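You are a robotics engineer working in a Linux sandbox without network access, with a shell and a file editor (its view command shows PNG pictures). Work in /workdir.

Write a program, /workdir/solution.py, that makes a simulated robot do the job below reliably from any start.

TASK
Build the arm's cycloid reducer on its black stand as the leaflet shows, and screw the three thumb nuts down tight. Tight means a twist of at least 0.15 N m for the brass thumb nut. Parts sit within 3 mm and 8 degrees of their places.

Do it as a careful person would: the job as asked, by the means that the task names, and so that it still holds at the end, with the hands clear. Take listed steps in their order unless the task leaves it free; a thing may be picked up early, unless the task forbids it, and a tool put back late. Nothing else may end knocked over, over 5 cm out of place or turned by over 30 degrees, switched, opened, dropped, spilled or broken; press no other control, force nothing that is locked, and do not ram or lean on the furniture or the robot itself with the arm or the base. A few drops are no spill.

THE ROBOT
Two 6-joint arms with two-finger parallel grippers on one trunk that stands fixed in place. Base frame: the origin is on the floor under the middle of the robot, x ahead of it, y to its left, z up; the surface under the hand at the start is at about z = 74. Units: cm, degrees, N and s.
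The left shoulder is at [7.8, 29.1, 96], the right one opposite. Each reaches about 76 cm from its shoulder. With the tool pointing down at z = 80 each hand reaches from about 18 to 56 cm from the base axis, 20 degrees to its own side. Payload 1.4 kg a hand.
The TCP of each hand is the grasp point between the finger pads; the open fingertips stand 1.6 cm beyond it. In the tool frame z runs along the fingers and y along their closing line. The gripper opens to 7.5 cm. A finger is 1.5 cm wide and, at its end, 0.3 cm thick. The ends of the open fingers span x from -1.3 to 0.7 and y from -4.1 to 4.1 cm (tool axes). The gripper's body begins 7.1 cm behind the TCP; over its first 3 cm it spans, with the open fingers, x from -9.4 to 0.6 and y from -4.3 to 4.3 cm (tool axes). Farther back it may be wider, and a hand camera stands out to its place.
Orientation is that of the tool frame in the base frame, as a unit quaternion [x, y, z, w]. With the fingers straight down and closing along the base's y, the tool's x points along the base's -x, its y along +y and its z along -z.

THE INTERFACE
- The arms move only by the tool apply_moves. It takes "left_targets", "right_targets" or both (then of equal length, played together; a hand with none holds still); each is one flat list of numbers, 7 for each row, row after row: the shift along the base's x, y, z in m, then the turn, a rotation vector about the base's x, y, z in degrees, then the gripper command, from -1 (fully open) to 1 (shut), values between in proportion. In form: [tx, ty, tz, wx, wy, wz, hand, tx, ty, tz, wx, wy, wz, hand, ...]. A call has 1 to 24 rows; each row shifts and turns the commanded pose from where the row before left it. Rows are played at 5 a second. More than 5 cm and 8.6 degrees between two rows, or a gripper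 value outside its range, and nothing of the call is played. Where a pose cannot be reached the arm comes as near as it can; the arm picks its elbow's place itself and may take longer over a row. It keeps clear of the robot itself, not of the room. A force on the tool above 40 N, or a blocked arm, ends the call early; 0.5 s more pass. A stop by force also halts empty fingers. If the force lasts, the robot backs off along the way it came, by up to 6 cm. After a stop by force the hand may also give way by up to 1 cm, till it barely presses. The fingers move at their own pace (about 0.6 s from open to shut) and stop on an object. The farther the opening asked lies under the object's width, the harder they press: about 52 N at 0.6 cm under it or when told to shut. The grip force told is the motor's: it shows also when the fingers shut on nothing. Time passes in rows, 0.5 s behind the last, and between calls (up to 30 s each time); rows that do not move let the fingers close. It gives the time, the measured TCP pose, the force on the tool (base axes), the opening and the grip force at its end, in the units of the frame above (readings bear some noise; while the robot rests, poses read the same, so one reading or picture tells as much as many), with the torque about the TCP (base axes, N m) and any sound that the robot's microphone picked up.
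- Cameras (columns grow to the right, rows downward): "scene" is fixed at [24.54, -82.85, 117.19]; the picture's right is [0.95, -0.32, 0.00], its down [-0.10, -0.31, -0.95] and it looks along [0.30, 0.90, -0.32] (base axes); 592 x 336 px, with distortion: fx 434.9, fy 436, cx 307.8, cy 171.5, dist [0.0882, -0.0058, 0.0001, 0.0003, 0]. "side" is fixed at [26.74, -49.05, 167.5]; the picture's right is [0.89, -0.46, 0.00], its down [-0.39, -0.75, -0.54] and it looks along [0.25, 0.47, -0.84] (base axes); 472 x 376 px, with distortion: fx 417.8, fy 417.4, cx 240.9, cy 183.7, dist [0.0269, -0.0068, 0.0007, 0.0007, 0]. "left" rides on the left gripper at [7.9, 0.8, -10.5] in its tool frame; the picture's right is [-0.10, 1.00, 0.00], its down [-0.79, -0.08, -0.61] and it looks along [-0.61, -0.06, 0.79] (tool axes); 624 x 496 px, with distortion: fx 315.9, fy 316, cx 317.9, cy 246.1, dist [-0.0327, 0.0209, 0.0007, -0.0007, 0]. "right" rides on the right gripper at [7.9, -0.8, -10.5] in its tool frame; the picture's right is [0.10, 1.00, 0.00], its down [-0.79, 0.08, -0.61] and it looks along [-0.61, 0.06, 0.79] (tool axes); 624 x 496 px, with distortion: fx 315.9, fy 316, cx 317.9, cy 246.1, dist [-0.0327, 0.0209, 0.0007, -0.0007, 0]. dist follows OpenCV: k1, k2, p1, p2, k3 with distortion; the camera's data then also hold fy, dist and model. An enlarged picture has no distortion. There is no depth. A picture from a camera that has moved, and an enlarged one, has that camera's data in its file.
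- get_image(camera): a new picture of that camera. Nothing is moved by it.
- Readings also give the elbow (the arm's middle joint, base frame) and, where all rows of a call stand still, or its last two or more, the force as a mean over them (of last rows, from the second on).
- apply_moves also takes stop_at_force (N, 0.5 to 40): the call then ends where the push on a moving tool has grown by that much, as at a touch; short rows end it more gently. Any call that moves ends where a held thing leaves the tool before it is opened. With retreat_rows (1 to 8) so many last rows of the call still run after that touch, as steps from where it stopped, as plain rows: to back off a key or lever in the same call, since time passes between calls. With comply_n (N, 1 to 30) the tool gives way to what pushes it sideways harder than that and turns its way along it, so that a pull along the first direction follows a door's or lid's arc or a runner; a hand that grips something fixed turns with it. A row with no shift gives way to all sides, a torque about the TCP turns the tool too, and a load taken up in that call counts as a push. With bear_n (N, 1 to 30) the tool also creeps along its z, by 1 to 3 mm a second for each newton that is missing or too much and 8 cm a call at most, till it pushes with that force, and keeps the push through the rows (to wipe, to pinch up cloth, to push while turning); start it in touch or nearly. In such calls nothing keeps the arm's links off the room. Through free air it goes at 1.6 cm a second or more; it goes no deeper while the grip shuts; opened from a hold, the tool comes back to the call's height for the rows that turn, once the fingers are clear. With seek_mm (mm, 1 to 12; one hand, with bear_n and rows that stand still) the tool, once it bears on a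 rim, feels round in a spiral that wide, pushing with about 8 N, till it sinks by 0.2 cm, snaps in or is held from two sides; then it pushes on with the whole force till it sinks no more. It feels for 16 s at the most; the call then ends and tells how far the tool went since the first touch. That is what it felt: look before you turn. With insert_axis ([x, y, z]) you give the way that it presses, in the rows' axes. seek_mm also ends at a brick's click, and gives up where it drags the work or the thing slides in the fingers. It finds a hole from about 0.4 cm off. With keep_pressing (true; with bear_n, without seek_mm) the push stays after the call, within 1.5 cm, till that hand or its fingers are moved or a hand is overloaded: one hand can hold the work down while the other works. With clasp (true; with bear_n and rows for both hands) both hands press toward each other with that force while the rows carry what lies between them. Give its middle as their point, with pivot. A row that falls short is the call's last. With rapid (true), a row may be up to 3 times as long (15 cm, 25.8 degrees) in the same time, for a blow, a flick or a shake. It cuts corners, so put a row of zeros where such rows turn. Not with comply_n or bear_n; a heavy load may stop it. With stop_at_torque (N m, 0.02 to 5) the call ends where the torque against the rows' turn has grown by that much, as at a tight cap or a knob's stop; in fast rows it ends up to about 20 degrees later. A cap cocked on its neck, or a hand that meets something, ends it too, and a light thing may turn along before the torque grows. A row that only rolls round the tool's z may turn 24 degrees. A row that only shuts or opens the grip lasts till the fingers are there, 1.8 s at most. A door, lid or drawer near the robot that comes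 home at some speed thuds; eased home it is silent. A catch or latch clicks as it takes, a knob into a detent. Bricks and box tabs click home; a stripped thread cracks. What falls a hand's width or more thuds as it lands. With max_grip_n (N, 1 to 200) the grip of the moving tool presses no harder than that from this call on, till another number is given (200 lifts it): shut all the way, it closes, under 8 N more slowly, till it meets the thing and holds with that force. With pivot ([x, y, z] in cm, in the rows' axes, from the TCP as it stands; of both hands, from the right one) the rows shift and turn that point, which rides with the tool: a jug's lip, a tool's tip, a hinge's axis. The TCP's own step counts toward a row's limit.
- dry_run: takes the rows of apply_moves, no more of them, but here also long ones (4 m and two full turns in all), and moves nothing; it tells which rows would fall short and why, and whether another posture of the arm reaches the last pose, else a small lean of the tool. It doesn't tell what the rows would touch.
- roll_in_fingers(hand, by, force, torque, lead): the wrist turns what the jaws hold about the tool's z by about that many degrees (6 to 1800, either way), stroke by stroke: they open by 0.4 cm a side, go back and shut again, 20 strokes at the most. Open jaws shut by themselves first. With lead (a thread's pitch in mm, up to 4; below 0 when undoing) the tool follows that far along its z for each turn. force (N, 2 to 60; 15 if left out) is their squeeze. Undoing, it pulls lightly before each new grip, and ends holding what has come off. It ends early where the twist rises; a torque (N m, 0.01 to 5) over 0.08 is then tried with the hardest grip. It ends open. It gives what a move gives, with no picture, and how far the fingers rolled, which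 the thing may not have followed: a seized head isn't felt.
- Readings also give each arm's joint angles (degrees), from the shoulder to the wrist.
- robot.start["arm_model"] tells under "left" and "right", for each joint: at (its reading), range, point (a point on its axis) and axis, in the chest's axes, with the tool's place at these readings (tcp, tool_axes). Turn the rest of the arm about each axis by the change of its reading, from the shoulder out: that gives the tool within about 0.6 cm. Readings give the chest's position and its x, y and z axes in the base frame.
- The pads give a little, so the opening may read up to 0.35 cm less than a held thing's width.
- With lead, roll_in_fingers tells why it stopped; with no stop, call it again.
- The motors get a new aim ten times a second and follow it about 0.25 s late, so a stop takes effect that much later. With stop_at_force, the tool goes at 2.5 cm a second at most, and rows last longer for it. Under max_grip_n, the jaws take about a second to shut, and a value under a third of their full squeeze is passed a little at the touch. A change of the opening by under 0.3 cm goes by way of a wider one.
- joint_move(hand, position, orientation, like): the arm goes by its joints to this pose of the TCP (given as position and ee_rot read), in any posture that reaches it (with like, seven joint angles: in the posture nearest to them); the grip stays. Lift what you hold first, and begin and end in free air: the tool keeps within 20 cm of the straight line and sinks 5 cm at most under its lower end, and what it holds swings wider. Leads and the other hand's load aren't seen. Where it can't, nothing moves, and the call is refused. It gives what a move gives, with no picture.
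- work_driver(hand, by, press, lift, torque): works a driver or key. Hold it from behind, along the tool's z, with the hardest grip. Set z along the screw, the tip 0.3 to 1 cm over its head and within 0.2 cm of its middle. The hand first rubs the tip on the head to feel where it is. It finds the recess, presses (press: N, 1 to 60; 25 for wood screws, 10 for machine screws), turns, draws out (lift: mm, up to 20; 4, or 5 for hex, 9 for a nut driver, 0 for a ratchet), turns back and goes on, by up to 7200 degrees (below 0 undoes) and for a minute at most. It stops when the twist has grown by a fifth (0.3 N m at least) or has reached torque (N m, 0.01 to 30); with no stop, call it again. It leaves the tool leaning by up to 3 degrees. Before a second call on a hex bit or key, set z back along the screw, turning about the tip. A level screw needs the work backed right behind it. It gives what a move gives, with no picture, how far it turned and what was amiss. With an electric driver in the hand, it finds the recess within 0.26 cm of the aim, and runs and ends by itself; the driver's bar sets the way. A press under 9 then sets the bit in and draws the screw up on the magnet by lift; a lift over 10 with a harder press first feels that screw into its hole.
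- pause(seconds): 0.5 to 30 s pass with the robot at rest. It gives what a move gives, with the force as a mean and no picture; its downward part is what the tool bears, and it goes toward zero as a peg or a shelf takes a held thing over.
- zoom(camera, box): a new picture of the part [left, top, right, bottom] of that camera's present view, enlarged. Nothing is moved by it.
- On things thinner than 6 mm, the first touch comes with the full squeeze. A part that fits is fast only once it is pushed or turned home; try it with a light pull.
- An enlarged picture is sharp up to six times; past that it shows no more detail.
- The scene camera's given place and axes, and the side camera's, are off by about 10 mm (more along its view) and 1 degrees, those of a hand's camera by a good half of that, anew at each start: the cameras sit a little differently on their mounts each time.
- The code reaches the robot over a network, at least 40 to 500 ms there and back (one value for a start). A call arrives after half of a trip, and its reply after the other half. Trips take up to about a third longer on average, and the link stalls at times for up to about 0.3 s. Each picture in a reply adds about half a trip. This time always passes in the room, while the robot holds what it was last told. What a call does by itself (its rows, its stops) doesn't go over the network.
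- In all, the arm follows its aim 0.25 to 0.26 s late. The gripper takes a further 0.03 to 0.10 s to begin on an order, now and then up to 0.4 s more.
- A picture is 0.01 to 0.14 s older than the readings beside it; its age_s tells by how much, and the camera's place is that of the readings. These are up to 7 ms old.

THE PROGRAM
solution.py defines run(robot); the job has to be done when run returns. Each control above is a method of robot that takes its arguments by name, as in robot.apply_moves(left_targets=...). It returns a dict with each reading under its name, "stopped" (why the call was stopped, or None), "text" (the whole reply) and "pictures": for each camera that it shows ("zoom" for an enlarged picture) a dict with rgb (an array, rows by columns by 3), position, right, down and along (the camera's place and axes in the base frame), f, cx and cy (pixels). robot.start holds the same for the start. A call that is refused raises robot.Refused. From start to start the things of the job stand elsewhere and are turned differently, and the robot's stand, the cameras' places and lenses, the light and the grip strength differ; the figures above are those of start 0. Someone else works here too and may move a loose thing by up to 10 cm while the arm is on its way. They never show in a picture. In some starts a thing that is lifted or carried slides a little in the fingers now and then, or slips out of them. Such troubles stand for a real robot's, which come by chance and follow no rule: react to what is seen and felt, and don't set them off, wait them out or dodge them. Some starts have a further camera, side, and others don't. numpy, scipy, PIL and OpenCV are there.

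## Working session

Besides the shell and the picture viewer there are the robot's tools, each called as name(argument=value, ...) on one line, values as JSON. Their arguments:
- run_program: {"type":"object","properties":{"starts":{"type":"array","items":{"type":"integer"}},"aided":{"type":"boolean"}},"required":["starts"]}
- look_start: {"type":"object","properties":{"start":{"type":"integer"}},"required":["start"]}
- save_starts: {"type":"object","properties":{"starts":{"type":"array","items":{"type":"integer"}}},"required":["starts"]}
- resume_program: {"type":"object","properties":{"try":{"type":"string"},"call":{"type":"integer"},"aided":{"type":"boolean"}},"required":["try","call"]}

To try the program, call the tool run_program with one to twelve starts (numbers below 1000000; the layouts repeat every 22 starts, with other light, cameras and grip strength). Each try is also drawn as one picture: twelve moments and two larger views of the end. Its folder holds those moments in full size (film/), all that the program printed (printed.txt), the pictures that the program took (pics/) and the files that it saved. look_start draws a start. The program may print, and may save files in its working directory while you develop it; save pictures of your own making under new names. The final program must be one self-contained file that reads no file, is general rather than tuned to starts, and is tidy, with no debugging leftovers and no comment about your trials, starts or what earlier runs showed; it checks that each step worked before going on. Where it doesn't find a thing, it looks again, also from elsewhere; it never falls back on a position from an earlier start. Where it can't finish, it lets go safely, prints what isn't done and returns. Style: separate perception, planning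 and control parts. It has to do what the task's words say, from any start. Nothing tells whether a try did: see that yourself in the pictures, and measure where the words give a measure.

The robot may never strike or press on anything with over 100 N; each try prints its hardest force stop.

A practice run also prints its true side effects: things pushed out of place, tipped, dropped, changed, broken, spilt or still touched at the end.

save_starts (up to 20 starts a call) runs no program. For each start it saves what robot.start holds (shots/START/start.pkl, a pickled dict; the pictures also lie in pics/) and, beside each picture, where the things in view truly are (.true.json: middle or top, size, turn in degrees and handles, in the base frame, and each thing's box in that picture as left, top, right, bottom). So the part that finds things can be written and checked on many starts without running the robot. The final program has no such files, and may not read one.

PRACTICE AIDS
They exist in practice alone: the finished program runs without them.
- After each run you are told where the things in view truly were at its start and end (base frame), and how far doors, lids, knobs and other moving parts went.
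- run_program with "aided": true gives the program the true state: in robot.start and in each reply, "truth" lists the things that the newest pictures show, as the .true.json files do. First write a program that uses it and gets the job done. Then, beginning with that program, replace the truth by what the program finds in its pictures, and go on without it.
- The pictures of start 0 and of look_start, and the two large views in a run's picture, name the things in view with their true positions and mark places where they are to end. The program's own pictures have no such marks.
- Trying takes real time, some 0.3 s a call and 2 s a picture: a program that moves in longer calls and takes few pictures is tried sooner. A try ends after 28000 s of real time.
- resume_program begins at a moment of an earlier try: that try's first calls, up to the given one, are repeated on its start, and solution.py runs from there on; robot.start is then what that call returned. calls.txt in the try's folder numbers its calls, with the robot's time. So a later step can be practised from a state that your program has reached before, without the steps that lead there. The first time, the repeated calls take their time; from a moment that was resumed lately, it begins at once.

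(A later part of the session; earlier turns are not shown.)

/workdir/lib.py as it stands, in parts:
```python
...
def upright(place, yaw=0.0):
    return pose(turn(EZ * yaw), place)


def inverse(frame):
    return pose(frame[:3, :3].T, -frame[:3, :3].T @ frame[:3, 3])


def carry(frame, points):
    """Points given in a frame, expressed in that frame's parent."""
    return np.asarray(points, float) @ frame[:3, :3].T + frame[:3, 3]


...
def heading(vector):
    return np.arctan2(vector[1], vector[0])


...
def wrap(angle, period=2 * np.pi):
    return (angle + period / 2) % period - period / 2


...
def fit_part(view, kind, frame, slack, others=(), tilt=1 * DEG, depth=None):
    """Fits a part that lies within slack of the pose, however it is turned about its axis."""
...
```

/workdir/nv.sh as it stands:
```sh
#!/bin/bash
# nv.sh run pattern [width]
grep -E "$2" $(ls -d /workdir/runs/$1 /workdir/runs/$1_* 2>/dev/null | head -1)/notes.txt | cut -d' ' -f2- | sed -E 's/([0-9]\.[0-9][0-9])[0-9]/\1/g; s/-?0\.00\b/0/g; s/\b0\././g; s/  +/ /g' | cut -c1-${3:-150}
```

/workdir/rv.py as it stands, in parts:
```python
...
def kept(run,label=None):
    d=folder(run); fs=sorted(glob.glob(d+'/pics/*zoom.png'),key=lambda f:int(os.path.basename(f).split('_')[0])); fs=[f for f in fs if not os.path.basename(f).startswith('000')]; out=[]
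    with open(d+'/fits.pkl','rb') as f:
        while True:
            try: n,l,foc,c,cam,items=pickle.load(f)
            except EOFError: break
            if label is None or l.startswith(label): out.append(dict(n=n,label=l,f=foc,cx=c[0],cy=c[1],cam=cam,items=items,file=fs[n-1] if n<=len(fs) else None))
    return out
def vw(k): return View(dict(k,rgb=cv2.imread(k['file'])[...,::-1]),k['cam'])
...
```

run_program(starts=[0,1,4,6,7,8,9,12,14,16,19,20])

```text
start 0: the program ran to its end; ended at 1711 s after 911 calls; force stops 0; side effects: none; picture: runs/017_start0/film.png
truly, at the start (base frame, cm): eccentric cam middle [41.4, 19.0, 74.5], turned 7.0 degrees; small red bearing middle [26.5, -0.8, 74.5], turned 127.0 degrees; lobed disc middle [55.3, 38.6, 74.5], turned -25.0 degrees; bronze roller middle [33.9, 9.0, 74.9], turned 54.0 degrees; bronze roller middle [49.7, -18.8, 74.9], turned -14.0 degrees; bronze roller middle [49.5, -5.4, 74.9], turned -179.0 degrees; bronze roller middle [32.0, -17.4, 74.9], turned -54.0 degrees; bronze roller middle [53.7, -6.0, 74.9], turned -45.0 degrees; bronze roller middle [40.2, -20.6, 75.9], turned -166.0 degrees; bronze roller middle [36.8, 3.1, 74.9], turned 52.0 degrees; bronze roller middle [59.0, -1.7, 74.9], turned -89.0 degrees; output flange middle [35.5, 20.1, 76.1], turned 113.0 degrees; large black bearing middle [46.6, 27.7, 74.5], turned -23.0 degrees; reducer cover middle [72.4, 19.7, 75.0], turned 25.0 degrees; white spacer middle [51.5, -29.3, 74.9], turned -133.0 degrees; white spacer middle [58.6, -18.6, 74.9], turned 95.0 degrees
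truly, at the end (base frame, cm): eccentric cam middle [48.5, 5.8, 80.7], turned -98.0 degrees; small red bearing middle [48.5, 5.8, 80.7], turned 153.0 degrees; lobed disc middle [48.5, 5.9, 80.7], turned -43.0 degrees; bronze roller middle [48.5, 9.4, 81.1], turned 67.0 degrees; bronze roller middle [50.9, 8.4, 81.1], turned 33.0 degrees; bronze roller middle [46.1, 3.6, 81.1], turned -34.0 degrees; bronze roller middle [45.1, 6.0, 81.1], turned -29.0 degrees; bronze roller middle [50.9, 3.6, 81.1], turned -41.0 degrees; bronze roller middle [51.9, 6.0, 81.1], turned -141.0 degrees; bronze roller middle [46.1, 8.4, 81.1], turned 58.0 degrees; bronze roller middle [48.5, 2.6, 81.1], turned -101.0 degrees; output flange middle [48.5, 6.0, 82.6], turned 111.0 degrees; large black bearing middle [48.5, 6.0, 82.2], turned -55.0 degrees; reducer cover middle [47.7, 7.4, 83.1], turned 30.0 degrees; white spacer middle [45.4, 0.6, 81.1], turned -98.0 degrees; white spacer middle [45.4, 11.4, 81.1], turned 124.0 degrees
Setback: the bronze roller is not where it was
Setback: the fingers do not get down to the nut
DONE

start 1: the program ran to its end; ended at 3105 s after 1351 calls; force stops 0; side effects: none; picture: runs/017_start1/film.png
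truly, at the start (base frame, cm): eccentric cam middle [48.5, 13.7, 74.5], turned 53.0 degrees; small red bearing middle [41.2, -10.4, 74.5], turned 100.0 degrees; lobed disc middle [38.4, -2.9, 74.5], turned 20.0 degrees; bronze roller middle [51.1, -38.8, 74.9], turned -123.0 degrees; bronze roller middle [54.6, -16.6, 74.9], turned 21.0 degrees; bronze roller middle [70.2, -0.9, 74.9], turned 66.0 degrees; bronze roller middle [32.8, -24.6, 74.9], turned 47.0 degrees; bronze roller middle [42.9, -39.2, 74.9], turned -173.0 degrees; bronze roller middle [35.8, -21.2, 74.9], turned 4.0 degrees; bronze roller middle [68.8, -13.1, 74.9], turned -16.0 degrees; bronze roller middle [50.6, -27.6, 75.9], turned 135.0 degrees; output flange middle [41.9, 19.0, 76.1], turned -141.0 degrees; large black bearing middle [61.9, 11.2, 74.5], turned -9.0 degrees; reducer cover middle [62.5, 24.3, 75.0], turned -116.0 degrees; white spacer middle [31.4, -16.6, 74.9], turned -175.0 degrees; white spacer middle [30.9, -7.6, 74.9], turned 98.0 degrees
truly, at the end (base frame, cm): eccentric cam middle [53.5, -4.2, 80.7], turned -90.0 degrees; small red bearing middle [53.5, -4.2, 80.7], turned 102.0 degrees; lobed disc middle [53.4, -4.2, 80.7], turned 10.0 degrees; bronze roller middle [55.9, -1.6, 81.1], turned -83.0 degrees; bronze roller middle [51.1, -1.6, 81.1], turned 40.0 degrees; bronze roller middle [55.9, -6.4, 81.1], turned 37.0 degrees; bronze roller middle [51.1, -6.4, 81.1], turned 52.0 degrees; bronze roller middle [50.1, -4.0, 81.1], turned -118.0 degrees; bronze roller middle [53.5, -0.6, 81.1], turned 20.0 degrees; bronze roller middle [56.9, -4.0, 81.1], turned -24.0 degrees; bronze roller middle [53.5, -7.4, 81.1], turned 165.0 degrees; output flange middle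 [53.5, -4.0, 82.6], turned -145.0 degrees; large black bearing middle [53.5, -4.0, 82.2], turned -34.0 degrees; reducer cover middle [62.5, 24.3, 75.0], turned -116.0 degrees; white spacer middle [50.4, 1.4, 81.1], turned -114.0 degrees; white spacer middle [31.7, -1.3, 74.9], turned 78.0 degrees
Setback: the eccentric cam is not where it was
Setback: a pose is out of reach
Setback: the eccentric cam is not where it was
Setback: the fingers do not get down to the eccentric cam
Setback: the bronze roller is not where it was
Setback: the fingers do not get down to the white spacer
Setback: the white spacer is not where it was
Setback: the white spacer was not found
Setback: the white spacer was not found
Setback: the white spacer was not found
EXC SystemExit('time limit')

start 4: the program ran to its end; ended at 1864 s after 905 calls; force stops 0; side effects: none; picture: runs/017_start4/film.png
truly, at the start (base frame, cm): eccentric cam middle [36.7, 0.5, 74.5], turned -153.0 degrees; small red bearing middle [35.3, 16.4, 74.5], turned 90.0 degrees; lobed disc middle [61.6, 19.3, 74.5], turned 123.0 degrees; bronze roller middle [65.2, -15.7, 74.9], turned -141.0 degrees; bronze roller middle [50.9, 22.8, 74.9], turned 104.0 degrees; bronze roller middle [64.4, -19.9, 74.9], turned -3.0 degrees; bronze roller middle [65.4, -1.9, 74.9], turned -161.0 degrees; bronze roller middle [38.1, -29.2, 74.6], turned -179.0 degrees; bronze roller middle [50.0, 27.7, 74.9], turned 31.0 degrees; bronze roller middle [40.3, -13.2, 75.9], turned 118.0 degrees; bronze roller middle [66.5, -26.6, 74.9], turned -73.0 degrees; output flange middle [38.6, 26.4, 76.1], turned -91.0 degrees; large black bearing middle [56.4, 39.6, 74.5], turned 117.0 degrees; reducer cover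 middle [22.4, 18.4, 75.0], turned -179.0 degrees; white spacer middle [49.4, -21.3, 74.9], turned 150.0 degrees; white spacer middle [37.0, -5.3, 74.9], turned -134.0 degrees
truly, at the end (base frame, cm): eccentric cam middle [48.5, 5.8, 80.7], turned -93.0 degrees; small red bearing middle [48.4, 5.8, 80.7], turned 85.0 degrees; lobed disc middle [48.5, 5.8, 80.7], turned 170.0 degrees; bronze roller middle [50.9, 3.6, 81.1], turned -118.0 degrees; bronze roller middle [46.1, 8.4, 81.1], turned 116.0 degrees; bronze roller middle [46.1, 3.6, 81.1], turned 26.0 degrees; bronze roller middle [50.9, 8.4, 81.1], turned -101.0 degrees; bronze roller middle [51.9, 6.0, 81.1], turned -63.0 degrees; bronze roller middle [48.5, 9.4, 81.1], turned 10.0 degrees; bronze roller middle [45.1, 6.0, 81.1], turned 136.0 degrees; bronze roller middle [48.5, 2.6, 81.1], turned -36.0 degrees; output flange middle [48.5, 6.0, 82.6], turned -85.0 degrees; large black bearing middle [48.5, 6.0, 82.2], turned 80.0 degrees; reducer cover middle [50.0, 6.0, 83.1], turned -90.0 degrees; white spacer middle [45.4, 0.6, 81.1], turned 174.0 degrees; white spacer middle [54.7, 6.0, 81.1], turned -110.0 degrees
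Setback: the bronze roller does not go on
Setback: the bronze roller is not where it was
DONE

start 6: the program ran to its end; ended at 1034 s after 502 calls; force stops 0; side effects: none; picture: runs/017_start6/film.png
truly, at the start (base frame, cm): eccentric cam middle [65.1, 6.3, 74.5], turned 31.0 degrees; small red bearing middle [48.5, 11.2, 74.5], turned 58.0 degrees; lobed disc middle [33.9, -9.8, 74.5], turned -6.0 degrees; bronze roller middle [40.7, -42.8, 74.9], turned -70.0 degrees; bronze roller middle [58.5, -35.6, 74.9], turned 66.0 degrees; bronze roller middle [35.7, -18.1, 74.6], turned 49.0 degrees; bronze roller middle [27.0, -21.9, 74.9], turned -101.0 degrees; bronze roller middle [35.3, -37.9, 74.9], turned -157.0 degrees; bronze roller middle [56.4, -28.2, 74.9], turned 30.0 degrees; bronze roller middle [39.1, -57.1, 74.9], turned -66.0 degrees; bronze roller middle [42.5, -48.1, 74.9], turned -144.0 degrees; output flange middle [63.9, -8.4, 76.1], turned 61.0 degrees; large black bearing middle [45.0, 2.2, 74.5], turned -111.0 degrees; reducer cover middle [77.3, -19.1, 75.0], turned -75.0 degrees; white spacer middle [35.6, -27.3, 74.9], turned 49.0 degrees; white spacer middle [39.0, -34.4, 74.9], turned -43.0 degrees
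truly, at the end (base frame, cm): eccentric cam middle [45.5, -23.1, 80.7], turned -131.0 degrees; small red bearing middle [45.5, -23.1, 80.7], turned 14.0 degrees; lobed disc middle [45.6, -23.0, 80.7], turned -92.0 degrees; bronze roller middle [43.2, -20.6, 81.1], turned -20.0 degrees; bronze roller middle [49.0, -23.0, 81.1], turned 85.0 degrees; bronze roller middle [45.6, -26.4, 81.1], turned -57.0 degrees; bronze roller middle [42.2, -23.0, 81.1], turned -105.0 degrees; bronze roller middle [48.0, -20.6, 81.1], turned -132.0 degrees; bronze roller middle [48.0, -25.4, 81.1], turned -18.0 degrees; bronze roller middle [45.6, -19.6, 81.1], turned -131.0 degrees; output flange middle [45.6, -23.0, 82.6], turned 60.0 degrees; large black bearing middle [45.5, -23.0, 82.2], turned -142.0 degrees; reducer cover middle [77.3, -19.1, 75.0], turned -75.0 degrees; white spacer middle [35.6, -27.3, 74.9], turned 49.0 degrees; white spacer middle [17.2, -47.7, 74.9], turned -84.0 degrees; white spacer middle [49.9, -27.4, 81.1], turned -31.0 degrees
Setback: the white spacer is not where it was
Setback: the fingers do not get down to the white spacer
Setback: the fingers do not get down to the white spacer
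Setback: the fingers do not get down to the white spacer
Setback: the fingers do not get down to the white spacer
Setback: the fingers do not get down to the white spacer
Setback: the fingers do not get down to the white spacer
Setback: the fingers do not get down to the white spacer
NOT DONE ['2 x white spacer not fitted', '1 x cover not fitted', '3 x brass thumb nut not fitted', '3 x brass thumb nut not tightened']

start 7: the program ran to its end; ended at 697 s after 387 calls; force stops 0; side effects: none; picture: runs/017_start7/film.png
truly, at the start (base frame, cm): eccentric cam middle [6.5, 47.8, 74.5], turned -39.0 degrees; small red bearing middle [32.9, 60.3, 74.5], turned 136.0 degrees; lobed disc middle [20.7, 44.9, 74.5], turned -147.0 degrees; bronze roller middle [65.5, 22.6, 74.9], turned 68.0 degrees; bronze roller middle [60.0, 20.6, 75.9], turned -175.0 degrees; bronze roller middle [30.2, 18.1, 74.9], turned 104.0 degrees; bronze roller middle [60.3, 29.1, 74.9], turned 163.0 degrees; bronze roller middle [32.3, 10.2, 74.9], turned -4.0 degrees; bronze roller middle [30.7, 49.4, 74.9], turned -5.0 degrees; bronze roller middle [55.2, 16.4, 75.9], turned 60.0 degrees; bronze roller middle [46.3, 13.4, 74.9], turned 137.0 degrees; output flange middle [14.1, 52.3, 76.1], turned -67.0 degrees; large black bearing middle [47.8, 51.5, 74.5], turned 17.0 degrees; reducer cover middle [41.5, 66.9, 75.0], turned 60.0 degrees; white spacer middle [27.8, 14.5, 74.9], turned 160.0 degrees; white spacer middle [68.3, 27.6, 74.9], turned -79.0 degrees
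truly, at the end (base frame, cm): eccentric cam middle [37.2, 38.4, 80.7], turned -45.0 degrees; small red bearing middle [37.2, 38.4, 80.7], turned 104.0 degrees; lobed disc middle [17.0, 70.0, 74.5], turned -143.0 degrees; bronze roller middle [65.5, 22.6, 74.9], turned 68.0 degrees; bronze roller middle [60.0, 20.6, 75.9], turned -175.0 degrees; bronze roller middle [30.2, 18.1, 74.9], turned 104.0 degrees; bronze roller middle [60.3, 29.1, 74.9], turned 163.0 degrees; bronze roller middle [32.3, 10.2, 74.9], turned -4.0 degrees; bronze roller middle [30.7, 49.4, 74.9], turned -5.0 degrees; bronze roller middle [55.2, 16.4, 75.9], turned 60.0 degrees; bronze roller middle [46.3, 13.4, 74.9], turned 137.0 degrees; output flange middle [14.1, 52.3, 76.1], turned -67.0 degrees; large black bearing middle [47.8, 51.5, 74.5], turned 17.0 degrees; reducer cover middle [41.5, 66.9, 75.0], turned 60.0 degrees; white spacer middle [27.8, 14.5, 74.9], turned 160.0 degrees; white spacer middle [68.3, 27.6, 74.9], turned -79.0 degrees
Setback: the eccentric cam does not go on
Setback: the lobed disc cannot be lined up
Setback: the fingers do not get down to the lobed disc
Setback: the fingers do not get down to the lobed disc
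Setback: the fingers do not get down to the lobed disc
Setback: the fingers do not get down to the lobed disc
Setback: the fingers do not get down to the lobed disc
Setback: the fingers do not get down to the lobed disc
Setback: the lobed disc cannot be lined up
NOT DONE ['1 x lobed disc not fitted', '8 x bronze roller not fitted', '1 x output flange not fitted', '1 x large black bearing not fitted', '3 x white spacer not fitted', '1 x cover not fitted', '3 x brass thumb nut not fitted', '3 x brass thumb nut not tightened']

start 8: the program ran to its end; ended at 960 s after 579 calls; force stops 0; side effects: none; picture: runs/017_start8/film.png
truly, at the start (base frame, cm): eccentric cam middle [29.7, 16.8, 74.5], turned -62.0 degrees; small red bearing middle [44.4, 8.1, 74.5], turned -8.0 degrees; lobed disc middle [45.0, 15.9, 74.5], turned 50.0 degrees; bronze roller middle [48.9, -45.7, 74.9], turned 92.0 degrees; bronze roller middle [47.1, -19.7, 74.6], turned 11.0 degrees; bronze roller middle [56.5, -22.5, 74.9], turned 19.0 degrees; bronze roller middle [57.3, -40.0, 74.9], turned 147.0 degrees; bronze roller middle [39.8, -39.5, 74.9], turned 41.0 degrees; bronze roller middle [44.4, -23.5, 75.9], turned 156.0 degrees; bronze roller middle [27.4, -30.2, 74.9], turned -71.0 degrees; bronze roller middle [39.2, -34.9, 74.9], turned -24.0 degrees; output flange middle [74.7, -7.5, 76.1], turned 140.0 degrees; large black bearing middle [54.2, 11.6, 74.5], turned 129.0 degrees; reducer cover middle [70.9, 7.9, 75.0], turned 92.0 degrees; white spacer middle [33.9, -31.2, 74.9], turned 141.0 degrees; white spacer middle [31.5, -18.6, 74.9], turned 35.0 degrees
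truly, at the end (base frame, cm): eccentric cam middle [53.5, -9.2, 80.7], turned -86.0 degrees; small red bearing middle [53.6, -9.2, 80.7], turned -30.0 degrees; lobed disc middle [53.5, -9.2, 80.7], turned -34.0 degrees; bronze roller middle [51.1, -6.6, 81.1], turned 138.0 degrees; bronze roller middle [47.1, -19.7, 74.6], turned 11.0 degrees; bronze roller middle [51.1, -11.4, 81.1], turned 15.0 degrees; bronze roller middle [53.5, -5.6, 81.1], turned -170.0 degrees; bronze roller middle [33.3, 1.6, 74.9], turned 162.0 degrees; bronze roller middle [44.4, -23.5, 75.9], turned 156.0 degrees; bronze roller middle [27.4, -30.2, 74.9], turned -71.0 degrees; bronze roller middle [39.2, -34.9, 74.9], turned -24.0 degrees; output flange middle [74.7, -7.5, 76.1], turned 140.0 degrees; large black bearing middle [54.2, 11.6, 74.5], turned 129.0 degrees; reducer cover middle [70.9, 7.9, 75.0], turned 92.0 degrees; white spacer middle [33.9, -31.2, 74.9], turned 141.0 degrees; white spacer middle [31.5, -18.6, 74.9], turned 35.0 degrees
Setback: the bronze roller does not go home
Setback: the bronze roller does not go home
Setback: the bronze roller does not go on
Setback: the bronze roller does not go on
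Setback: the bronze roller does not go on
Setback: the bronze roller is not seen at its place
Setback: the bronze roller cannot be lined up
Setback: the bronze roller does not go on
NOT DONE ['6 x bronze roller not fitted', '1 x output flange not fitted', '1 x large black bearing not fitted', '3 x white spacer not fitted', '1 x cover not fitted', '3 x brass thumb nut not fitted', '3 x brass thumb nut not tightened']

start 9: the program ran to its end; ended at 523 s after 291 calls; force stops 0; side effects: none; picture: runs/017_start9/film.png
truly, at the start (base frame, cm): eccentric cam middle [43.0, 30.7, 74.5], turned 96.0 degrees; small red bearing middle [31.5, 16.8, 74.5], turned 120.0 degrees; lobed disc middle [72.1, 0.2, 74.5], turned 80.0 degrees; bronze roller middle [46.2, -32.8, 75.9], turned -58.0 degrees; bronze roller middle [50.0, -40.7, 74.9], turned 51.0 degrees; bronze roller middle [36.2, -31.2, 74.9], turned 141.0 degrees; bronze roller middle [42.0, -10.6, 74.9], turned -87.0 degrees; bronze roller middle [53.9, 2.2, 74.9], turned 50.0 degrees; bronze roller middle [70.7, -16.7, 74.9], turned 114.0 degrees; bronze roller middle [37.1, -37.0, 74.9], turned -102.0 degrees; bronze roller middle [60.0, -30.6, 74.9], turned -125.0 degrees; output flange middle [47.6, 9.9, 76.1], turned 72.0 degrees; large black bearing middle [36.9, -7.0, 74.5], turned 114.0 degrees; reducer cover middle [65.9, 16.4, 75.0], turned -177.0 degrees; white spacer middle [73.9, -12.4, 74.9], turned 147.0 degrees; white spacer middle [36.2, -12.5, 74.9], turned 26.0 degrees
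truly, at the end (base frame, cm): eccentric cam middle [53.5, -9.2, 80.7], turned -91.0 degrees; small red bearing middle [53.5, -9.2, 80.7], turned 77.0 degrees; lobed disc middle [71.4, 0.6, 74.5], turned 81.0 degrees; bronze roller middle [46.2, -32.8, 75.9], turned -58.0 degrees; bronze roller middle [50.0, -40.7, 74.9], turned 51.0 degrees; bronze roller middle [36.2, -31.2, 74.9], turned 141.0 degrees; bronze roller middle [42.0, -10.6, 74.9], turned -87.0 degrees; bronze roller middle [53.9, 2.2, 74.9], turned 50.0 degrees; bronze roller middle [70.7, -16.7, 74.9], turned 114.0 degrees; bronze roller middle [37.1, -37.0, 74.9], turned -102.0 degrees; bronze roller middle [60.0, -30.6, 74.9], turned -125.0 degrees; output flange middle [47.6, 9.9, 76.1], turned 72.0 degrees; large black bearing middle [36.9, -7.0, 74.5], turned 114.0 degrees; reducer cover middle [65.9, 16.4, 75.0], turned -177.0 degrees; white spacer middle [73.9, -12.4, 74.9], turned 147.0 degrees; white spacer middle [32.6, 0.9, 74.9], turned 128.0 degrees
Setback: the eccentric cam cannot be lined up
Setback: the fingers do not get down to the lobed disc
Setback: the fingers missed the lobed disc
Setback: a pose is out of reach
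Setback: a pose is out of reach
Setback: the fingers missed the lobed disc
Setback: the fingers missed the lobed disc
Setback: a pose is out of reach
Setback: the fingers missed the lobed disc
NOT DONE ['1 x lobed disc not fitted', '8 x bronze roller not fitted', '1 x output flange not fitted', '1 x large black bearing not fitted', '3 x white spacer not fitted', '1 x cover not fitted', '3 x brass thumb nut not fitted', '3 x brass thumb nut not tightened']

start 12: the program ran to its end; ended at 1205 s after 712 calls; force stops 0; side effects: none; picture: runs/017_start12/film.png
truly, at the start (base frame, cm): eccentric cam middle [32.6, 5.1, 74.5], turned -103.0 degrees; small red bearing middle [32.3, 26.8, 74.5], turned -142.0 degrees; lobed disc middle [25.7, 26.0, 74.5], turned -173.0 degrees; bronze roller middle [53.1, -8.2, 74.9], turned -67.0 degrees; bronze roller middle [59.7, 4.9, 74.9], turned -180.0 degrees; bronze roller middle [27.4, -29.8, 74.9], turned 25.0 degrees; bronze roller middle [37.3, 14.7, 74.9], turned 63.0 degrees; bronze roller middle [43.8, 22.2, 74.9], turned 138.0 degrees; bronze roller middle [60.0, -7.8, 74.9], turned 129.0 degrees; bronze roller middle [33.2, -24.8, 74.9], turned 25.0 degrees; bronze roller middle [54.2, -17.1, 74.9], turned -104.0 degrees; output flange middle [76.6, 15.0, 76.1], turned -26.0 degrees; large black bearing middle [55.7, 23.6, 74.5], turned -165.0 degrees; reducer cover middle [46.2, 47.7, 75.0], turned 16.0 degrees; white spacer middle [34.0, 1.0, 74.9], turned 101.0 degrees; white spacer middle [66.3, -2.2, 74.9], turned -152.0 degrees
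truly, at the end (base frame, cm): eccentric cam middle [48.5, 5.8, 80.7], turned -88.0 degrees; small red bearing middle [48.5, 5.9, 80.7], turned -159.0 degrees; lobed disc middle [48.7, 5.9, 80.7], turned -178.0 degrees; bronze roller middle [50.9, 8.4, 81.1], turned -62.0 degrees; bronze roller middle [59.7, 4.9, 74.9], turned -180.0 degrees; bronze roller middle [50.3, 28.7, 74.9], turned 170.0 degrees; bronze roller middle [48.5, 9.4, 81.1], turned 59.0 degrees; bronze roller middle [46.1, 8.4, 81.1], turned 64.0 degrees; bronze roller middle [47.0, -36.6, 74.9], turned 92.0 degrees; bronze roller middle [46.1, 3.6, 81.1], turned 55.0 degrees; bronze roller middle [45.1, 6.0, 81.1], turned -78.0 degrees; output flange middle [76.6, 15.0, 76.1], turned -26.0 degrees; large black bearing middle [55.7, 23.6, 74.5], turned -165.0 degrees; reducer cover middle [46.2, 47.7, 75.0], turned 16.0 degrees; white spacer middle [34.0, 1.0, 74.9], turned 101.0 degrees; white spacer middle [66.3, -2.2, 74.9], turned -152.0 degrees
Setback: the bronze roller is not where it was
Setback: the bronze roller does not go on
Setback: the bronze roller does not go on
Setback: the bronze roller does not go on
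Setback: the bronze roller does not go on
Setback: the bronze roller does not go on
Setback: the bronze roller does not go on
Setback: the bronze roller does not go on
Setback: the bronze roller does not go on
NOT DONE ['3 x bronze roller not fitted', '1 x output flange not fitted', '1 x large black bearing not fitted', '3 x white spacer not fitted', '1 x cover not fitted', '3 x brass thumb nut not fitted', '3 x brass thumb nut not tightened']

start 14: the program ran to its end; ended at 1144 s after 674 calls; force stops 2, the hardest at 40 N; side effects: none; picture: runs/017_start14/film.png
truly, at the start (base frame, cm): eccentric cam middle [51.0, 29.9, 74.5], turned 0.0 degrees; small red bearing middle [50.4, 20.9, 74.5], turned 170.0 degrees; lobed disc middle [34.6, 5.5, 74.5], turned -4.0 degrees; bronze roller middle [59.0, -31.2, 74.9], turned 83.0 degrees; bronze roller middle [49.5, -38.6, 74.9], turned -128.0 degrees; bronze roller middle [37.6, -12.9, 74.9], turned 67.0 degrees; bronze roller middle [48.4, 5.5, 74.6], turned -90.0 degrees; bronze roller middle [46.8, -8.7, 74.9], turned -157.0 degrees; bronze roller middle [50.5, -31.8, 74.9], turned 36.0 degrees; bronze roller middle [60.2, -14.3, 74.9], turned -47.0 degrees; bronze roller middle [46.6, 2.2, 74.9], turned 19.0 degrees; output flange middle [72.2, 32.3, 76.1], turned -4.0 degrees; large black bearing middle [43.7, 38.1, 74.5], turned -110.0 degrees; reducer cover middle [75.6, 17.0, 75.0], turned 59.0 degrees; white spacer middle [59.4, -35.9, 74.9], turned -5.0 degrees; white spacer middle [36.2, -23.3, 74.9], turned 171.0 degrees
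truly, at the end (base frame, cm): eccentric cam middle [58.5, 0.8, 80.7], turned -94.0 degrees; small red bearing middle [58.5, 0.8, 80.7], turned 156.0 degrees; lobed disc middle [58.5, 0.9, 80.7], turned -45.0 degrees; bronze roller middle [56.1, -1.4, 81.1], turned 114.0 degrees; bronze roller middle [60.9, -1.4, 81.1], turned -81.0 degrees; bronze roller middle [58.5, 4.5, 81.1], turned 103.0 degrees; bronze roller middle [61.9, 1.0, 81.1], turned 69.0 degrees; bronze roller middle [55.1, 1.0, 81.1], turned -130.0 degrees; bronze roller middle [58.5, -2.4, 81.1], turned 81.0 degrees; bronze roller middle [60.9, 3.4, 81.1], turned -24.0 degrees; bronze roller middle [56.1, 3.4, 81.1], turned 13.0 degrees; output flange middle [58.5, 1.0, 82.6], turned -46.0 degrees; large black bearing middle [58.4, 1.0, 82.2], turned -147.0 degrees; reducer cover middle [75.6, 17.0, 75.0], turned 59.0 degrees; white spacer middle [28.4, 7.9, 74.9], turned 134.0 degrees; white spacer middle [45.1, 47.1, 74.9], turned -73.0 degrees
Setback: the bronze roller does not go on
Setback: the stand is not seen well
Setback: the stand is not seen well
Setback: stopped in row 5 (right hand): the force on the tool passed its limit at 40 N (the readings are from after the stop); the commanded pose is now the measured one
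Setback: a pose is out of reach
Setback: a pose is out of reach
Setback: the stand is not seen well
Setback: the seat is out of reach with this grasp
Setback: a pose is out of reach
Setback: the stand is not seen well
Setback: stopped in row 3 (right hand): the force on the tool passed its limit at 40 N (the readings are from after the stop); the commanded pose is now the measured one
NOT DONE ['3 x white spacer not fitted', '1 x cover not fitted', '3 x brass thumb nut not fitted', '3 x brass thumb nut not tightened']

start 16: the program ran to its end; ended at 1736 s after 1010 calls; force stops 0; side effects: none; picture: runs/017_start16/film.png
truly, at the start (base frame, cm): eccentric cam middle [61.1, -8.2, 74.5], turned 11.0 degrees; small red bearing middle [25.3, 34.4, 74.5], turned 106.0 degrees; lobed disc middle [55.9, 21.6, 74.5], turned -106.0 degrees; bronze roller middle [33.9, -23.6, 74.9], turned 114.0 degrees; bronze roller middle [61.2, -26.4, 74.9], turned 118.0 degrees; bronze roller middle [51.1, -9.2, 74.9], turned -26.0 degrees; bronze roller middle [46.9, -4.7, 74.6], turned -180.0 degrees; bronze roller middle [20.4, -17.1, 74.9], turned -169.0 degrees; bronze roller middle [49.3, -12.9, 74.9], turned 46.0 degrees; bronze roller middle [52.6, -14.3, 74.9], turned -18.0 degrees; bronze roller middle [62.1, -12.1, 74.9], turned 161.0 degrees; output flange middle [53.1, 38.5, 76.1], turned -32.0 degrees; large black bearing middle [46.1, 24.6, 74.5], turned -105.0 degrees; reducer cover middle [27.5, 16.6, 75.0], turned -132.0 degrees; white spacer middle [64.4, -17.0, 74.9], turned -33.0 degrees; white spacer middle [62.5, 10.8, 74.9], turned -124.0 degrees
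truly, at the end (base frame, cm): eccentric cam middle [48.5, 5.8, 80.7], turned -94.0 degrees; small red bearing middle [48.5, 5.8, 80.7], turned 27.0 degrees; lobed disc middle [48.5, 5.9, 80.7], turned -93.0 degrees; bronze roller middle [46.1, 8.4, 81.1], turned 143.0 degrees; bronze roller middle [48.5, 2.6, 81.1], turned 174.0 degrees; bronze roller middle [46.1, 3.6, 81.1], turned -10.0 degrees; bronze roller middle [51.9, 6.0, 81.1], turned 53.0 degrees; bronze roller middle [50.9, 8.4, 81.1], turned -159.0 degrees; bronze roller middle [45.1, 6.0, 81.1], turned 76.0 degrees; bronze roller middle [48.5, 9.4, 81.1], turned 0.0 degrees; bronze roller middle [50.9, 3.6, 81.1], turned -176.0 degrees; output flange middle [48.5, 6.0, 82.6], turned -44.0 degrees; large black bearing middle [48.4, 6.0, 82.2], turned -124.0 degrees; reducer cover middle [50.0, 6.0, 83.1], turned -90.0 degrees; white spacer middle [45.4, 11.4, 81.1], turned -4.0 degrees; white spacer middle [45.4, 0.7, 81.1], turned -147.0 degrees
Setback: the bronze roller does not go home
Setback: the output flange does not go on
Setback: the fingers do not get down to the white spacer
Setback: the fingers missed the white spacer
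DONE

start 19: the program ran to its end; ended at 1988 s after 900 calls; force stops 0; side effects: none; picture: runs/017_start19/film.png
truly, at the start (base frame, cm): eccentric cam middle [44.4, 39.5, 74.5], turned 35.0 degrees; small red bearing middle [54.4, 42.7, 74.5], turned 10.0 degrees; lobed disc middle [43.3, 46.8, 74.5], turned 103.0 degrees; bronze roller middle [67.8, -9.1, 74.9], turned -72.0 degrees; bronze roller middle [30.4, -5.4, 74.9], turned 35.0 degrees; bronze roller middle [32.4, 18.9, 74.9], turned -170.0 degrees; bronze roller middle [37.3, 1.1, 74.9], turned -117.0 degrees; bronze roller middle [46.3, 25.4, 74.9], turned 32.0 degrees; bronze roller middle [26.8, 3.5, 74.9], turned 100.0 degrees; bronze roller middle [54.9, -19.0, 74.9], turned -145.0 degrees; bronze roller middle [30.1, 9.0, 74.9], turned 167.0 degrees; output flange middle [63.1, 8.7, 76.1], turned -146.0 degrees; large black bearing middle [36.0, 11.4, 74.5], turned 4.0 degrees; reducer cover middle [77.1, 19.9, 75.0], turned 120.0 degrees; white spacer middle [32.4, -10.4, 74.9], turned -74.0 degrees; white spacer middle [48.5, 0.7, 74.9], turned 150.0 degrees
truly, at the end (base frame, cm): eccentric cam middle [48.5, 10.8, 80.7], turned -95.0 degrees; small red bearing middle [48.5, 10.8, 80.7], turned -29.0 degrees; lobed disc middle [48.4, 10.9, 80.7], turned 9.0 degrees; bronze roller middle [50.9, 8.6, 81.1], turned -23.0 degrees; bronze roller middle [48.5, 14.4, 81.1], turned 71.0 degrees; bronze roller middle [51.9, 11.0, 81.1], turned -142.0 degrees; bronze roller middle [46.1, 8.6, 81.1], turned -99.0 degrees; bronze roller middle [45.1, 11.0, 81.1], turned 8.0 degrees; bronze roller middle [46.1, 13.4, 81.1], turned 115.0 degrees; bronze roller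 middle [48.5, 7.6, 81.1], turned -113.0 degrees; bronze roller middle [50.9, 13.4, 81.1], turned -174.0 degrees; output flange middle [48.5, 11.0, 82.6], turned -145.0 degrees; large black bearing middle [48.5, 11.0, 82.2], turned -8.0 degrees; reducer cover middle [47.7, 9.7, 83.1], turned 150.0 degrees; white spacer middle [54.7, 11.0, 81.1], turned -39.0 degrees; white spacer middle [45.4, 5.6, 81.1], turned 27.0 degrees
Setback: stopped in row 4 (left hand): the held thing left the tool; the commanded pose is now the measured one
Setback: stopped in row 11 (left hand): the held thing left the tool; the commanded pose is now the measured one
Setback: the bronze roller is not where it was
Setback: stopped in row 7 (left hand): the held thing left the tool; the commanded pose is now the measured one
DONE

start 20: the program ran to its end; ended at 1326 s after 662 calls; force stops 0; side effects: none; picture: runs/017_start20/film.png
truly, at the start (base frame, cm): eccentric cam middle [43.4, 20.1, 74.5], turned 41.0 degrees; small red bearing middle [50.6, 19.4, 74.5], turned -132.0 degrees; lobed disc middle [32.9, 25.0, 74.5], turned -173.0 degrees; bronze roller middle [58.9, 17.1, 74.9], turned 91.0 degrees; bronze roller middle [57.3, -6.9, 74.9], turned -4.0 degrees; bronze roller middle [54.0, -9.4, 74.9], turned -109.0 degrees; bronze roller middle [58.9, 1.0, 74.6], turned 91.0 degrees; bronze roller middle [40.2, -4.0, 74.9], turned -51.0 degrees; bronze roller middle [54.0, -24.8, 74.9], turned 131.0 degrees; bronze roller middle [51.8, -13.4, 74.9], turned 164.0 degrees; bronze roller middle [69.3, -17.1, 74.9], turned -46.0 degrees; output flange middle [43.3, 30.4, 76.1], turned -114.0 degrees; large black bearing middle [40.0, 40.5, 74.5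], turned 83.0 degrees; reducer cover middle [70.3, 19.3, 75.0], turned 74.0 degrees; white spacer middle [36.3, 19.0, 74.9], turned 76.0 degrees; white spacer middle [57.4, -15.0, 74.9], turned -85.0 degrees
truly, at the end (base frame, cm): eccentric cam middle [48.5, 5.8, 80.7], turned -81.0 degrees; small red bearing middle [48.6, 5.8, 80.7], turned -138.0 degrees; lobed disc middle [48.7, 5.8, 80.7], turned 130.0 degrees; bronze roller middle [48.5, 9.4, 81.1], turned 82.0 degrees; bronze roller middle [57.3, -6.9, 74.9], turned -4.0 degrees; bronze roller middle [45.1, 6.0, 81.1], turned -89.0 degrees; bronze roller middle [58.9, 1.0, 74.6], turned 91.0 degrees; bronze roller middle [34.1, 0.8, 74.9], turned -58.0 degrees; bronze roller middle [46.1, 3.6, 81.1], turned 167.0 degrees; bronze roller middle [46.1, 8.4, 81.1], turned 156.0 degrees; bronze roller middle [69.3, -17.1, 74.9], turned -46.0 degrees; output flange middle [43.3, 30.4, 76.1], turned -114.0 degrees; large black bearing middle [40.0, 40.5, 74.5], turned 83.0 degrees; reducer cover middle [70.3, 19.3, 75.0], turned 74.0 degrees; white spacer middle [36.3, 19.0, 74.9], turned 76.0 degrees; white spacer middle [57.4, -15.0, 74.9], turned -85.0 degrees
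Setback: the lobed disc is not where it was
Setback: the fingers do not get down to the bronze roller
Setback: the bronze roller does not go on
Setback: the bronze roller does not go on
Setback: the bronze roller does not go on
Setback: the bronze roller does not go on
Setback: the bronze roller does not go on
Setback: the bronze roller does not go on
Setback: the bronze roller does not go on
NOT DONE ['4 x bronze roller not fitted', '1 x output flange not fitted', '1 x large black bearing not fitted', '3 x white spacer not fitted', '1 x cover not fitted', '3 x brass thumb nut not fitted', '3 x brass thumb nut not tightened']
```

```bash
cd /workdir; for s in 0 1 19; do tail -1 runs/017_start$s/notes.txt; done; ./nv.sh 017_start12 'gear|SETBACK|lowered|sunk' 100 | sed -n '7,42p' | paste - - ; python rv.py 017_start12 fitted 0.5 n
```

```text
c911 p265 t1711 real 3319.588 cpu 155.518 MB 176
c1351 p583 t3105 real 4998.757 cpu 774.920 MB 249
c900 p260 t1987 real 3785.214 cpu 164.848 MB 198
p67 t314 sunk .55 F (-3.9 3.8 -1)	p67 t314 lowered .04
p68 t317 gear .73 (.05 -.23 -.07) -76.94 -166.29 2.71	p73 t337 sunk .34 F (-6 1.7 1.4)
p73 t339 lowered -.05	p74 t343 gear .88 (.08 -.27 -.06) -72.36 -164.92 4.73
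p75 t348 SETBACK the bronze roller is not where it was	p82 t379 sunk .24 F (-5.6 3.4 .7)
p83 t383 sunk .85 F (-5.4 3 -.3)	p83 t383 lowered -.15
p84 t386 gear .90 (.03 -.36 -.1) -84.02 -159.92 8.06	p90 t411 sunk .20 F (-4.2 2.2 1.5)
p91 t415 sunk .73 F (-2 .2 .3)	p91 t415 lowered -.03
p92 t419 gear .60 (.08 -.28 -.07) -73.87 -159.75 9.69	p97 t445 sunk .12 F (-.2 -.3 3.2)
p98 t449 sunk .12 F (-6.3 -4.7 1.8)	p101 t456 sunk .27 F (-1 -.9 1)
p101 t458 lowered -.15	p102 t461 gear .71 (.15 -.13 -.06) -41.13 -151.54 22.58
p108 t485 sunk .25 F (2.7 .9 2)	p108 t490 lowered -.38
p109 t493 gear .58 (.09 -.12 .01) -52.70 -151.66 20.80	p114 t512 sunk .13 F (-4.4 -3 .8)
p115 t516 sunk .13 F (-4.8 -2.6 2.6)	p118 t523 sunk .20 F (3 1.3 3.5)
p119 t527 sunk .14 F (1.7 1.4 4.2)	p122 t534 sunk .14 F (-1.9 -1.6 1.3)
p123 t539 sunk .13 F (3 2.1 4.3)	p126 t545 sunk .12 F (.7 .6 1.7)
p127 t549 sunk .14 F (-.5 -.8 3.4)	p127 t551 SETBACK the bronze roller does not go on
p132 t582 sunk .10 F (-8 -5.2 1.4)	p133 t586 sunk .23 F (-2.9 -2.7 1.9)
p137 t595 sunk .16 F (-4.6 -3 2.7)	p138 t599 sunk .23 F (-5.1 -3.5 1.2)
```

View /workdir/v/a.png

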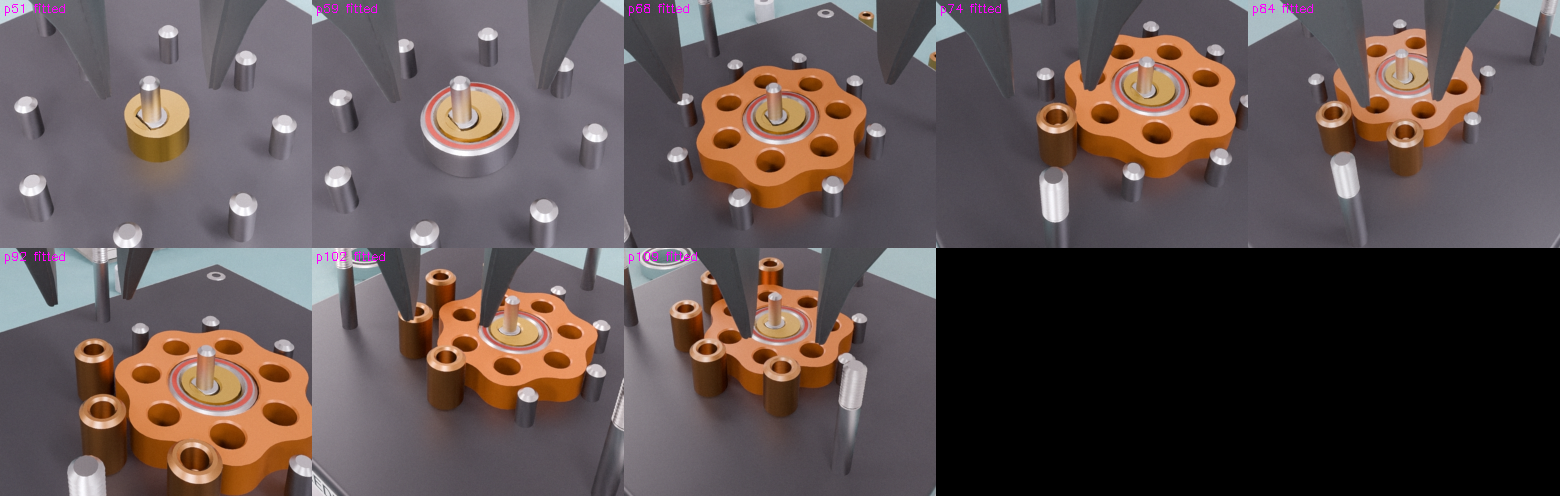

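```bash
cd /workdir && cat > t20.py <<'E'
import sys,re,glob
for d in sorted(glob.glob('/workdir/runs/%s_*'%sys.argv[1])):
    out=[]
    for l in open(d+'/notes.txt'):
        w=l.split()
        if len(w)<4: continue
        if w[3]=='lowered': out.append('l%.2f'%float(w[4]))
        if w[3]=='gear': out.append('[%.0f %.0f]'%(float(w[-3]),float(w[-1])))
        if w[3]=='SETBACK': out.append('X')
        if w[3]=='fitted' and w[4]=='bronze':
            z=float(re.findall(r'\(([^)]*)\)',l)[0].split()[2])
            if abs(z)>.1: out.append('h%.2f'%z)
        if w[3]=='plan' and w[4]=='output': break
    print(d.split('start')[-1],' '.join(out[4:34]).replace('0.','.'))
E
python t20.py 017
```

```text
0 l.02 [-83 2] l-.06 [-73 3] l-.13 [-60 5] X l.06 h.13 [-54 7] l.07 [-96 -0] l-.40 [-100 8] l.00 [-106 5] l-.09 [-42 1] l-.07 [-54 1]
1 l.02 [-93 25] l.01 [-84 1] l.09 [-83 -0] l-.25 [-65 -0] l-.02 [-32 4] l-.23 h.14 [-52 2] l-.17 h.12 [-37 4] X l-.34 [-35 -1] l-.14 [-58 2] l-.53 [-63 1] l-.09 [-34 5]
12 l.04 [-77 3] l-.06 h.11 [-72 5] X l-.15 [-84 8] l-.03 [-74 10] l-.15 [-41 23] l-.39 [-53 21] X X X X X l.23 l.27 l.28 l.27 X l.25 l.30 X X
14 l.02 [-69 2] l-.04 [-60 3] X l-.40 [-58 4] l-.50 [-52 5] l-.52 [-33 4] l-.42 [-17 8] X l-.30 [2 8] X l-.04 h.15 [15 10] l-.01 [-54 -2]
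16 l.14 [-51 6] l.01 [-32 9] l-.23 h.17 [-15 11] l-.48 [-3 15] l-.20 h.21 [-2 12] h.27 [3 13] h.27 [7 14] X l-.22 [57 19] l-.20 [-26 5] l.09 [17 11] l.06 [-66 -0] l-.25 [-65 -0]
19 X X l.02 [-81 2] l-.11 h.12 [-70 4] X l-.06 [-66 5] l-.14 [-57 7] l-.07 [-55 7] l-.13 h.13 [-47 9] l-.12 [-46 9] l-.03 [2 9] l-.05 [-63 0]
20 X l-.25 [-83 1] l-.09 [-76 2] l.01 [-45 11] l-.38 [-26 24] l-.25 [-15 26] X l.33 l.33 l.31 l.35 X X l.33 l.33 l.37 X l.37 l.35 X l.41 X X X
4 l.02 [-83 1] l.01 [-71 3] X l-.03 h.15 [-55 5] l-.19 [-31 17] l-.20 [-16 20] l-.04 h.47 [7 23] [33 -25] l-.20 [-34 13] l-.14 h.27 [-39 12] [-91 5] X l-.08 [-87 2]
6 l.04 [-86 -0] l-.06 [-75 2] l-.16 [-60 4] l-.09 [-32 10] l-.06 h.14 [-13 14] l-.08 [-50 5] l.08 [-61 4] l-.01 [-60 4] l-.08 h.10 [-36 7]
7 X l-.01 [-82 -22] l-.04 [-93 -1] X X X X X X X X
8 l-.10 [-84 1] l-.21 [-66 4] l-.09 [-35 12] l-.12 h.17 [-20 14] h.22 [-5 16] h.23 [-9 16] X l-.14 h.32 [6 18] h.38 [16 19] h.43 [23 20] X X X X l.02 X X X
9 [-90 0] X X X X X X X X
```

```bash
cd /workdir && cat > t21.py <<'E'
from rv import *
run=sys.argv[1]; n=0; ims=[]
for k in kept(run):
    if k['label'] in('seat','fitted') and k['items'][1][0]==ROLLER.name:
        v=vw(k); st=k['items'][0][1]; r=inverse(st)@k['items'][1][1]
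        fit=fit_part(v,DISC,st@upright((0,-.2,0)),.4,[(ROLLER.shape,k['items'][1][1])],0,0)
        f=inverse(st)@fit.frame; e=carry(inverse(st),v.eye); p=f[:3,3]; p=p-(p-e)*p[2]/(p-e)[2]
        print(k['n'],k['label'],'pin %.0f z %.2f'%(heading(r[:,3])/DEG,r[2,3]),'disc',p[:2].round(2),'yaw %.1f'%(wrap(heading(f[:,0])-np.pi-np.pi/14,2*np.pi/7)/DEG),end=' | ')
        if k['label']=='fitted':
            n+=1; print()
            if n==int(sys.argv[2]): break
E
python t21.py 017_start20 3; python t21.py 017_start4 3;  python t21.py 017_start8 2
```

```text
88 seat pin 89 z 2.46 disc [ 0.01 -0.21] yaw -0.3 | 89 seat pin 90 z 1.21 disc [ 0.01 -0.22] yaw 0.2 | 90 seat pin 90 z 1.04 disc [ 0.01 -0.22] yaw 0.2 | 91 seat pin 89 z 0.46 disc [ 0.01 -0.22] yaw 0.2 | 92 fitted pin 89 z -0.02 disc [ 0.01 -0.21] yaw 0.2 | 
95 seat pin 136 z 2.84 disc [ 0.04 -0.21] yaw 0.1 | 96 seat pin 139 z 1.59 disc [ 0.04 -0.2 ] yaw 0.0 | 97 seat pin 137 z 1.43 disc [ 0.04 -0.2 ] yaw 0.0 | 98 seat pin 137 z 1.19 disc [ 0.04 -0.2 ] yaw 0.1 | 99 seat pin 134 z 0.91 disc [ 0.04 -0.21] yaw 0.1 | 100 fitted pin 136 z 0.04 disc [ 0.09 -0.23] yaw 4.9 | 
103 seat pin -179 z 3.00 disc [ 0.15 -0.16] yaw 5.3 | 104 seat pin -178 z 1.66 disc [ 0.14 -0.15] yaw 5.1 | 105 seat pin -180 z 1.65 disc [ 0.14 -0.15] yaw 4.9 | 106 seat pin -179 z 1.17 disc [ 0.14 -0.15] yaw 4.8 | 107 seat pin 178 z 0.69 disc [ 0.14 -0.15] yaw 4.9 | 108 fitted pin -179 z 0.07 disc [ 0.12 -0.15] yaw 14.5 | 
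60 seat pin 89 z 2.82 disc [ 0.03 -0.2 ] yaw 0.1 | 61 seat pin 93 z 1.48 disc [ 0.03 -0.2 ] yaw 0.2 | 62 seat pin 90 z 1.50 disc [ 0.03 -0.2 ] yaw 0.0 | 63 seat pin 90 z 1.07 disc [ 0.03 -0.2 ] yaw 0.2 | 64 seat pin 90 z 0.56 disc [ 0.03 -0.2 ] yaw 0.2 | 65 fitted pin 90 z 0.06 disc [ 0.03 -0.2 ] yaw 0.2 | 
68 seat pin 134 z 2.45 disc [ 0.04 -0.2 ] yaw 0.5 | 69 seat pin 135 z 1.53 disc [ 0.04 -0.2 ] yaw 0.5 | 70 seat pin 136 z 1.08 disc [ 0.05 -0.2 ] yaw 0.4 | 71 seat pin 136 z 1.08 disc [ 0.05 -0.2 ] yaw 0.4 | 72 seat pin 136 z 1.32 disc [ 0.05 -0.2 ] yaw 0.4 | 73 seat pin 136 z 1.08 disc [ 0.05 -0.2 ] yaw 0.4 | 74 seat pin 136 z 1.09 disc [ 0.05 -0.2 ] yaw 0.4 | 75 seat pin 133 z 1.75 disc [ 0.04 -0.2 ] yaw 0.5 | 76 seat pin 134 z 1.75 disc [ 0.04 -0.2 ] yaw 0.4 | 77 seat pin 136 z 1.09 disc [ 0.05 -0.2 ] yaw 0.4 | 78 seat pin 135 z 1.09 disc [ 0.05 -0.2 ] yaw 0.4 | 79 seat pin 131 z 1.72 disc [ 0.05 -0.2 ] yaw 0.5 | 80 seat pin 134 z 1.70 disc [ 0.04 -0.2 ] yaw 0.4 | 81 seat pin 135 z 1.09 disc [ 0.05 -0.2 ] yaw 0.5 | 82 seat pin 135 z 1.09 disc [ 0.05 -0.2 ] yaw 0.4 | 85 seat pin 135 z 2.80 disc [ 0.07 -0.19] yaw 0.1 | 86 seat pin 135 z 1.56 disc [ 0.07 -0.19] yaw 0.1 | 87 seat pin 135 z 1.13 disc [ 0.07 -0.19] yaw 0.1 | 88 seat pin 134 z 0.53 disc [ 0.06 -0.19] yaw 0.2 | 89 fitted pin 134 z 0.07 disc [ 0.06 -0.19] yaw 0.3 | 
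92 seat pin -176 z 2.83 disc [ 0.08 -0.15] yaw 0.7 | 93 seat pin 177 z 1.44 disc [ 0.12 -0.17] yaw 0.2 | 94 seat pin 179 z 1.44 disc [ 0.11 -0.17] yaw 0.3 | 95 seat pin 179 z 1.05 disc [ 0.12 -0.17] yaw 0.2 | 96 seat pin 180 z 0.37 disc [ 0.12 -0.17] yaw 0.2 | 97 fitted pin -179 z 0.04 disc [ 0.12 -0.16] yaw 9.0 | 
72 seat pin 92 z 2.51 disc [ 0.02 -0.2 ] yaw 0.4 | 73 seat pin 91 z 1.45 disc [ 0.02 -0.2 ] yaw 0.4 | 74 seat pin 90 z 1.48 disc [ 0.02 -0.2 ] yaw 0.4 | 75 seat pin 90 z 1.05 disc [ 0.02 -0.2 ] yaw 0.4 | 76 seat pin 89 z 0.34 disc [ 0.02 -0.2 ] yaw 0.4 | 77 fitted pin 90 z 0.07 disc [ 0.02 -0.2 ] yaw 0.5 | 
80 seat pin 133 z 2.57 disc [ 0.08 -0.19] yaw 0.5 | 81 seat pin 133 z 1.45 disc [ 0.08 -0.19] yaw 0.4 | 82 seat pin 135 z 1.45 disc [ 0.08 -0.19] yaw 0.5 | 83 seat pin 134 z 0.98 disc [ 0.08 -0.19] yaw 0.5 | 84 fitted pin 134 z -0.04 disc [ 0.11 -0.21] yaw 4.5 | 
```

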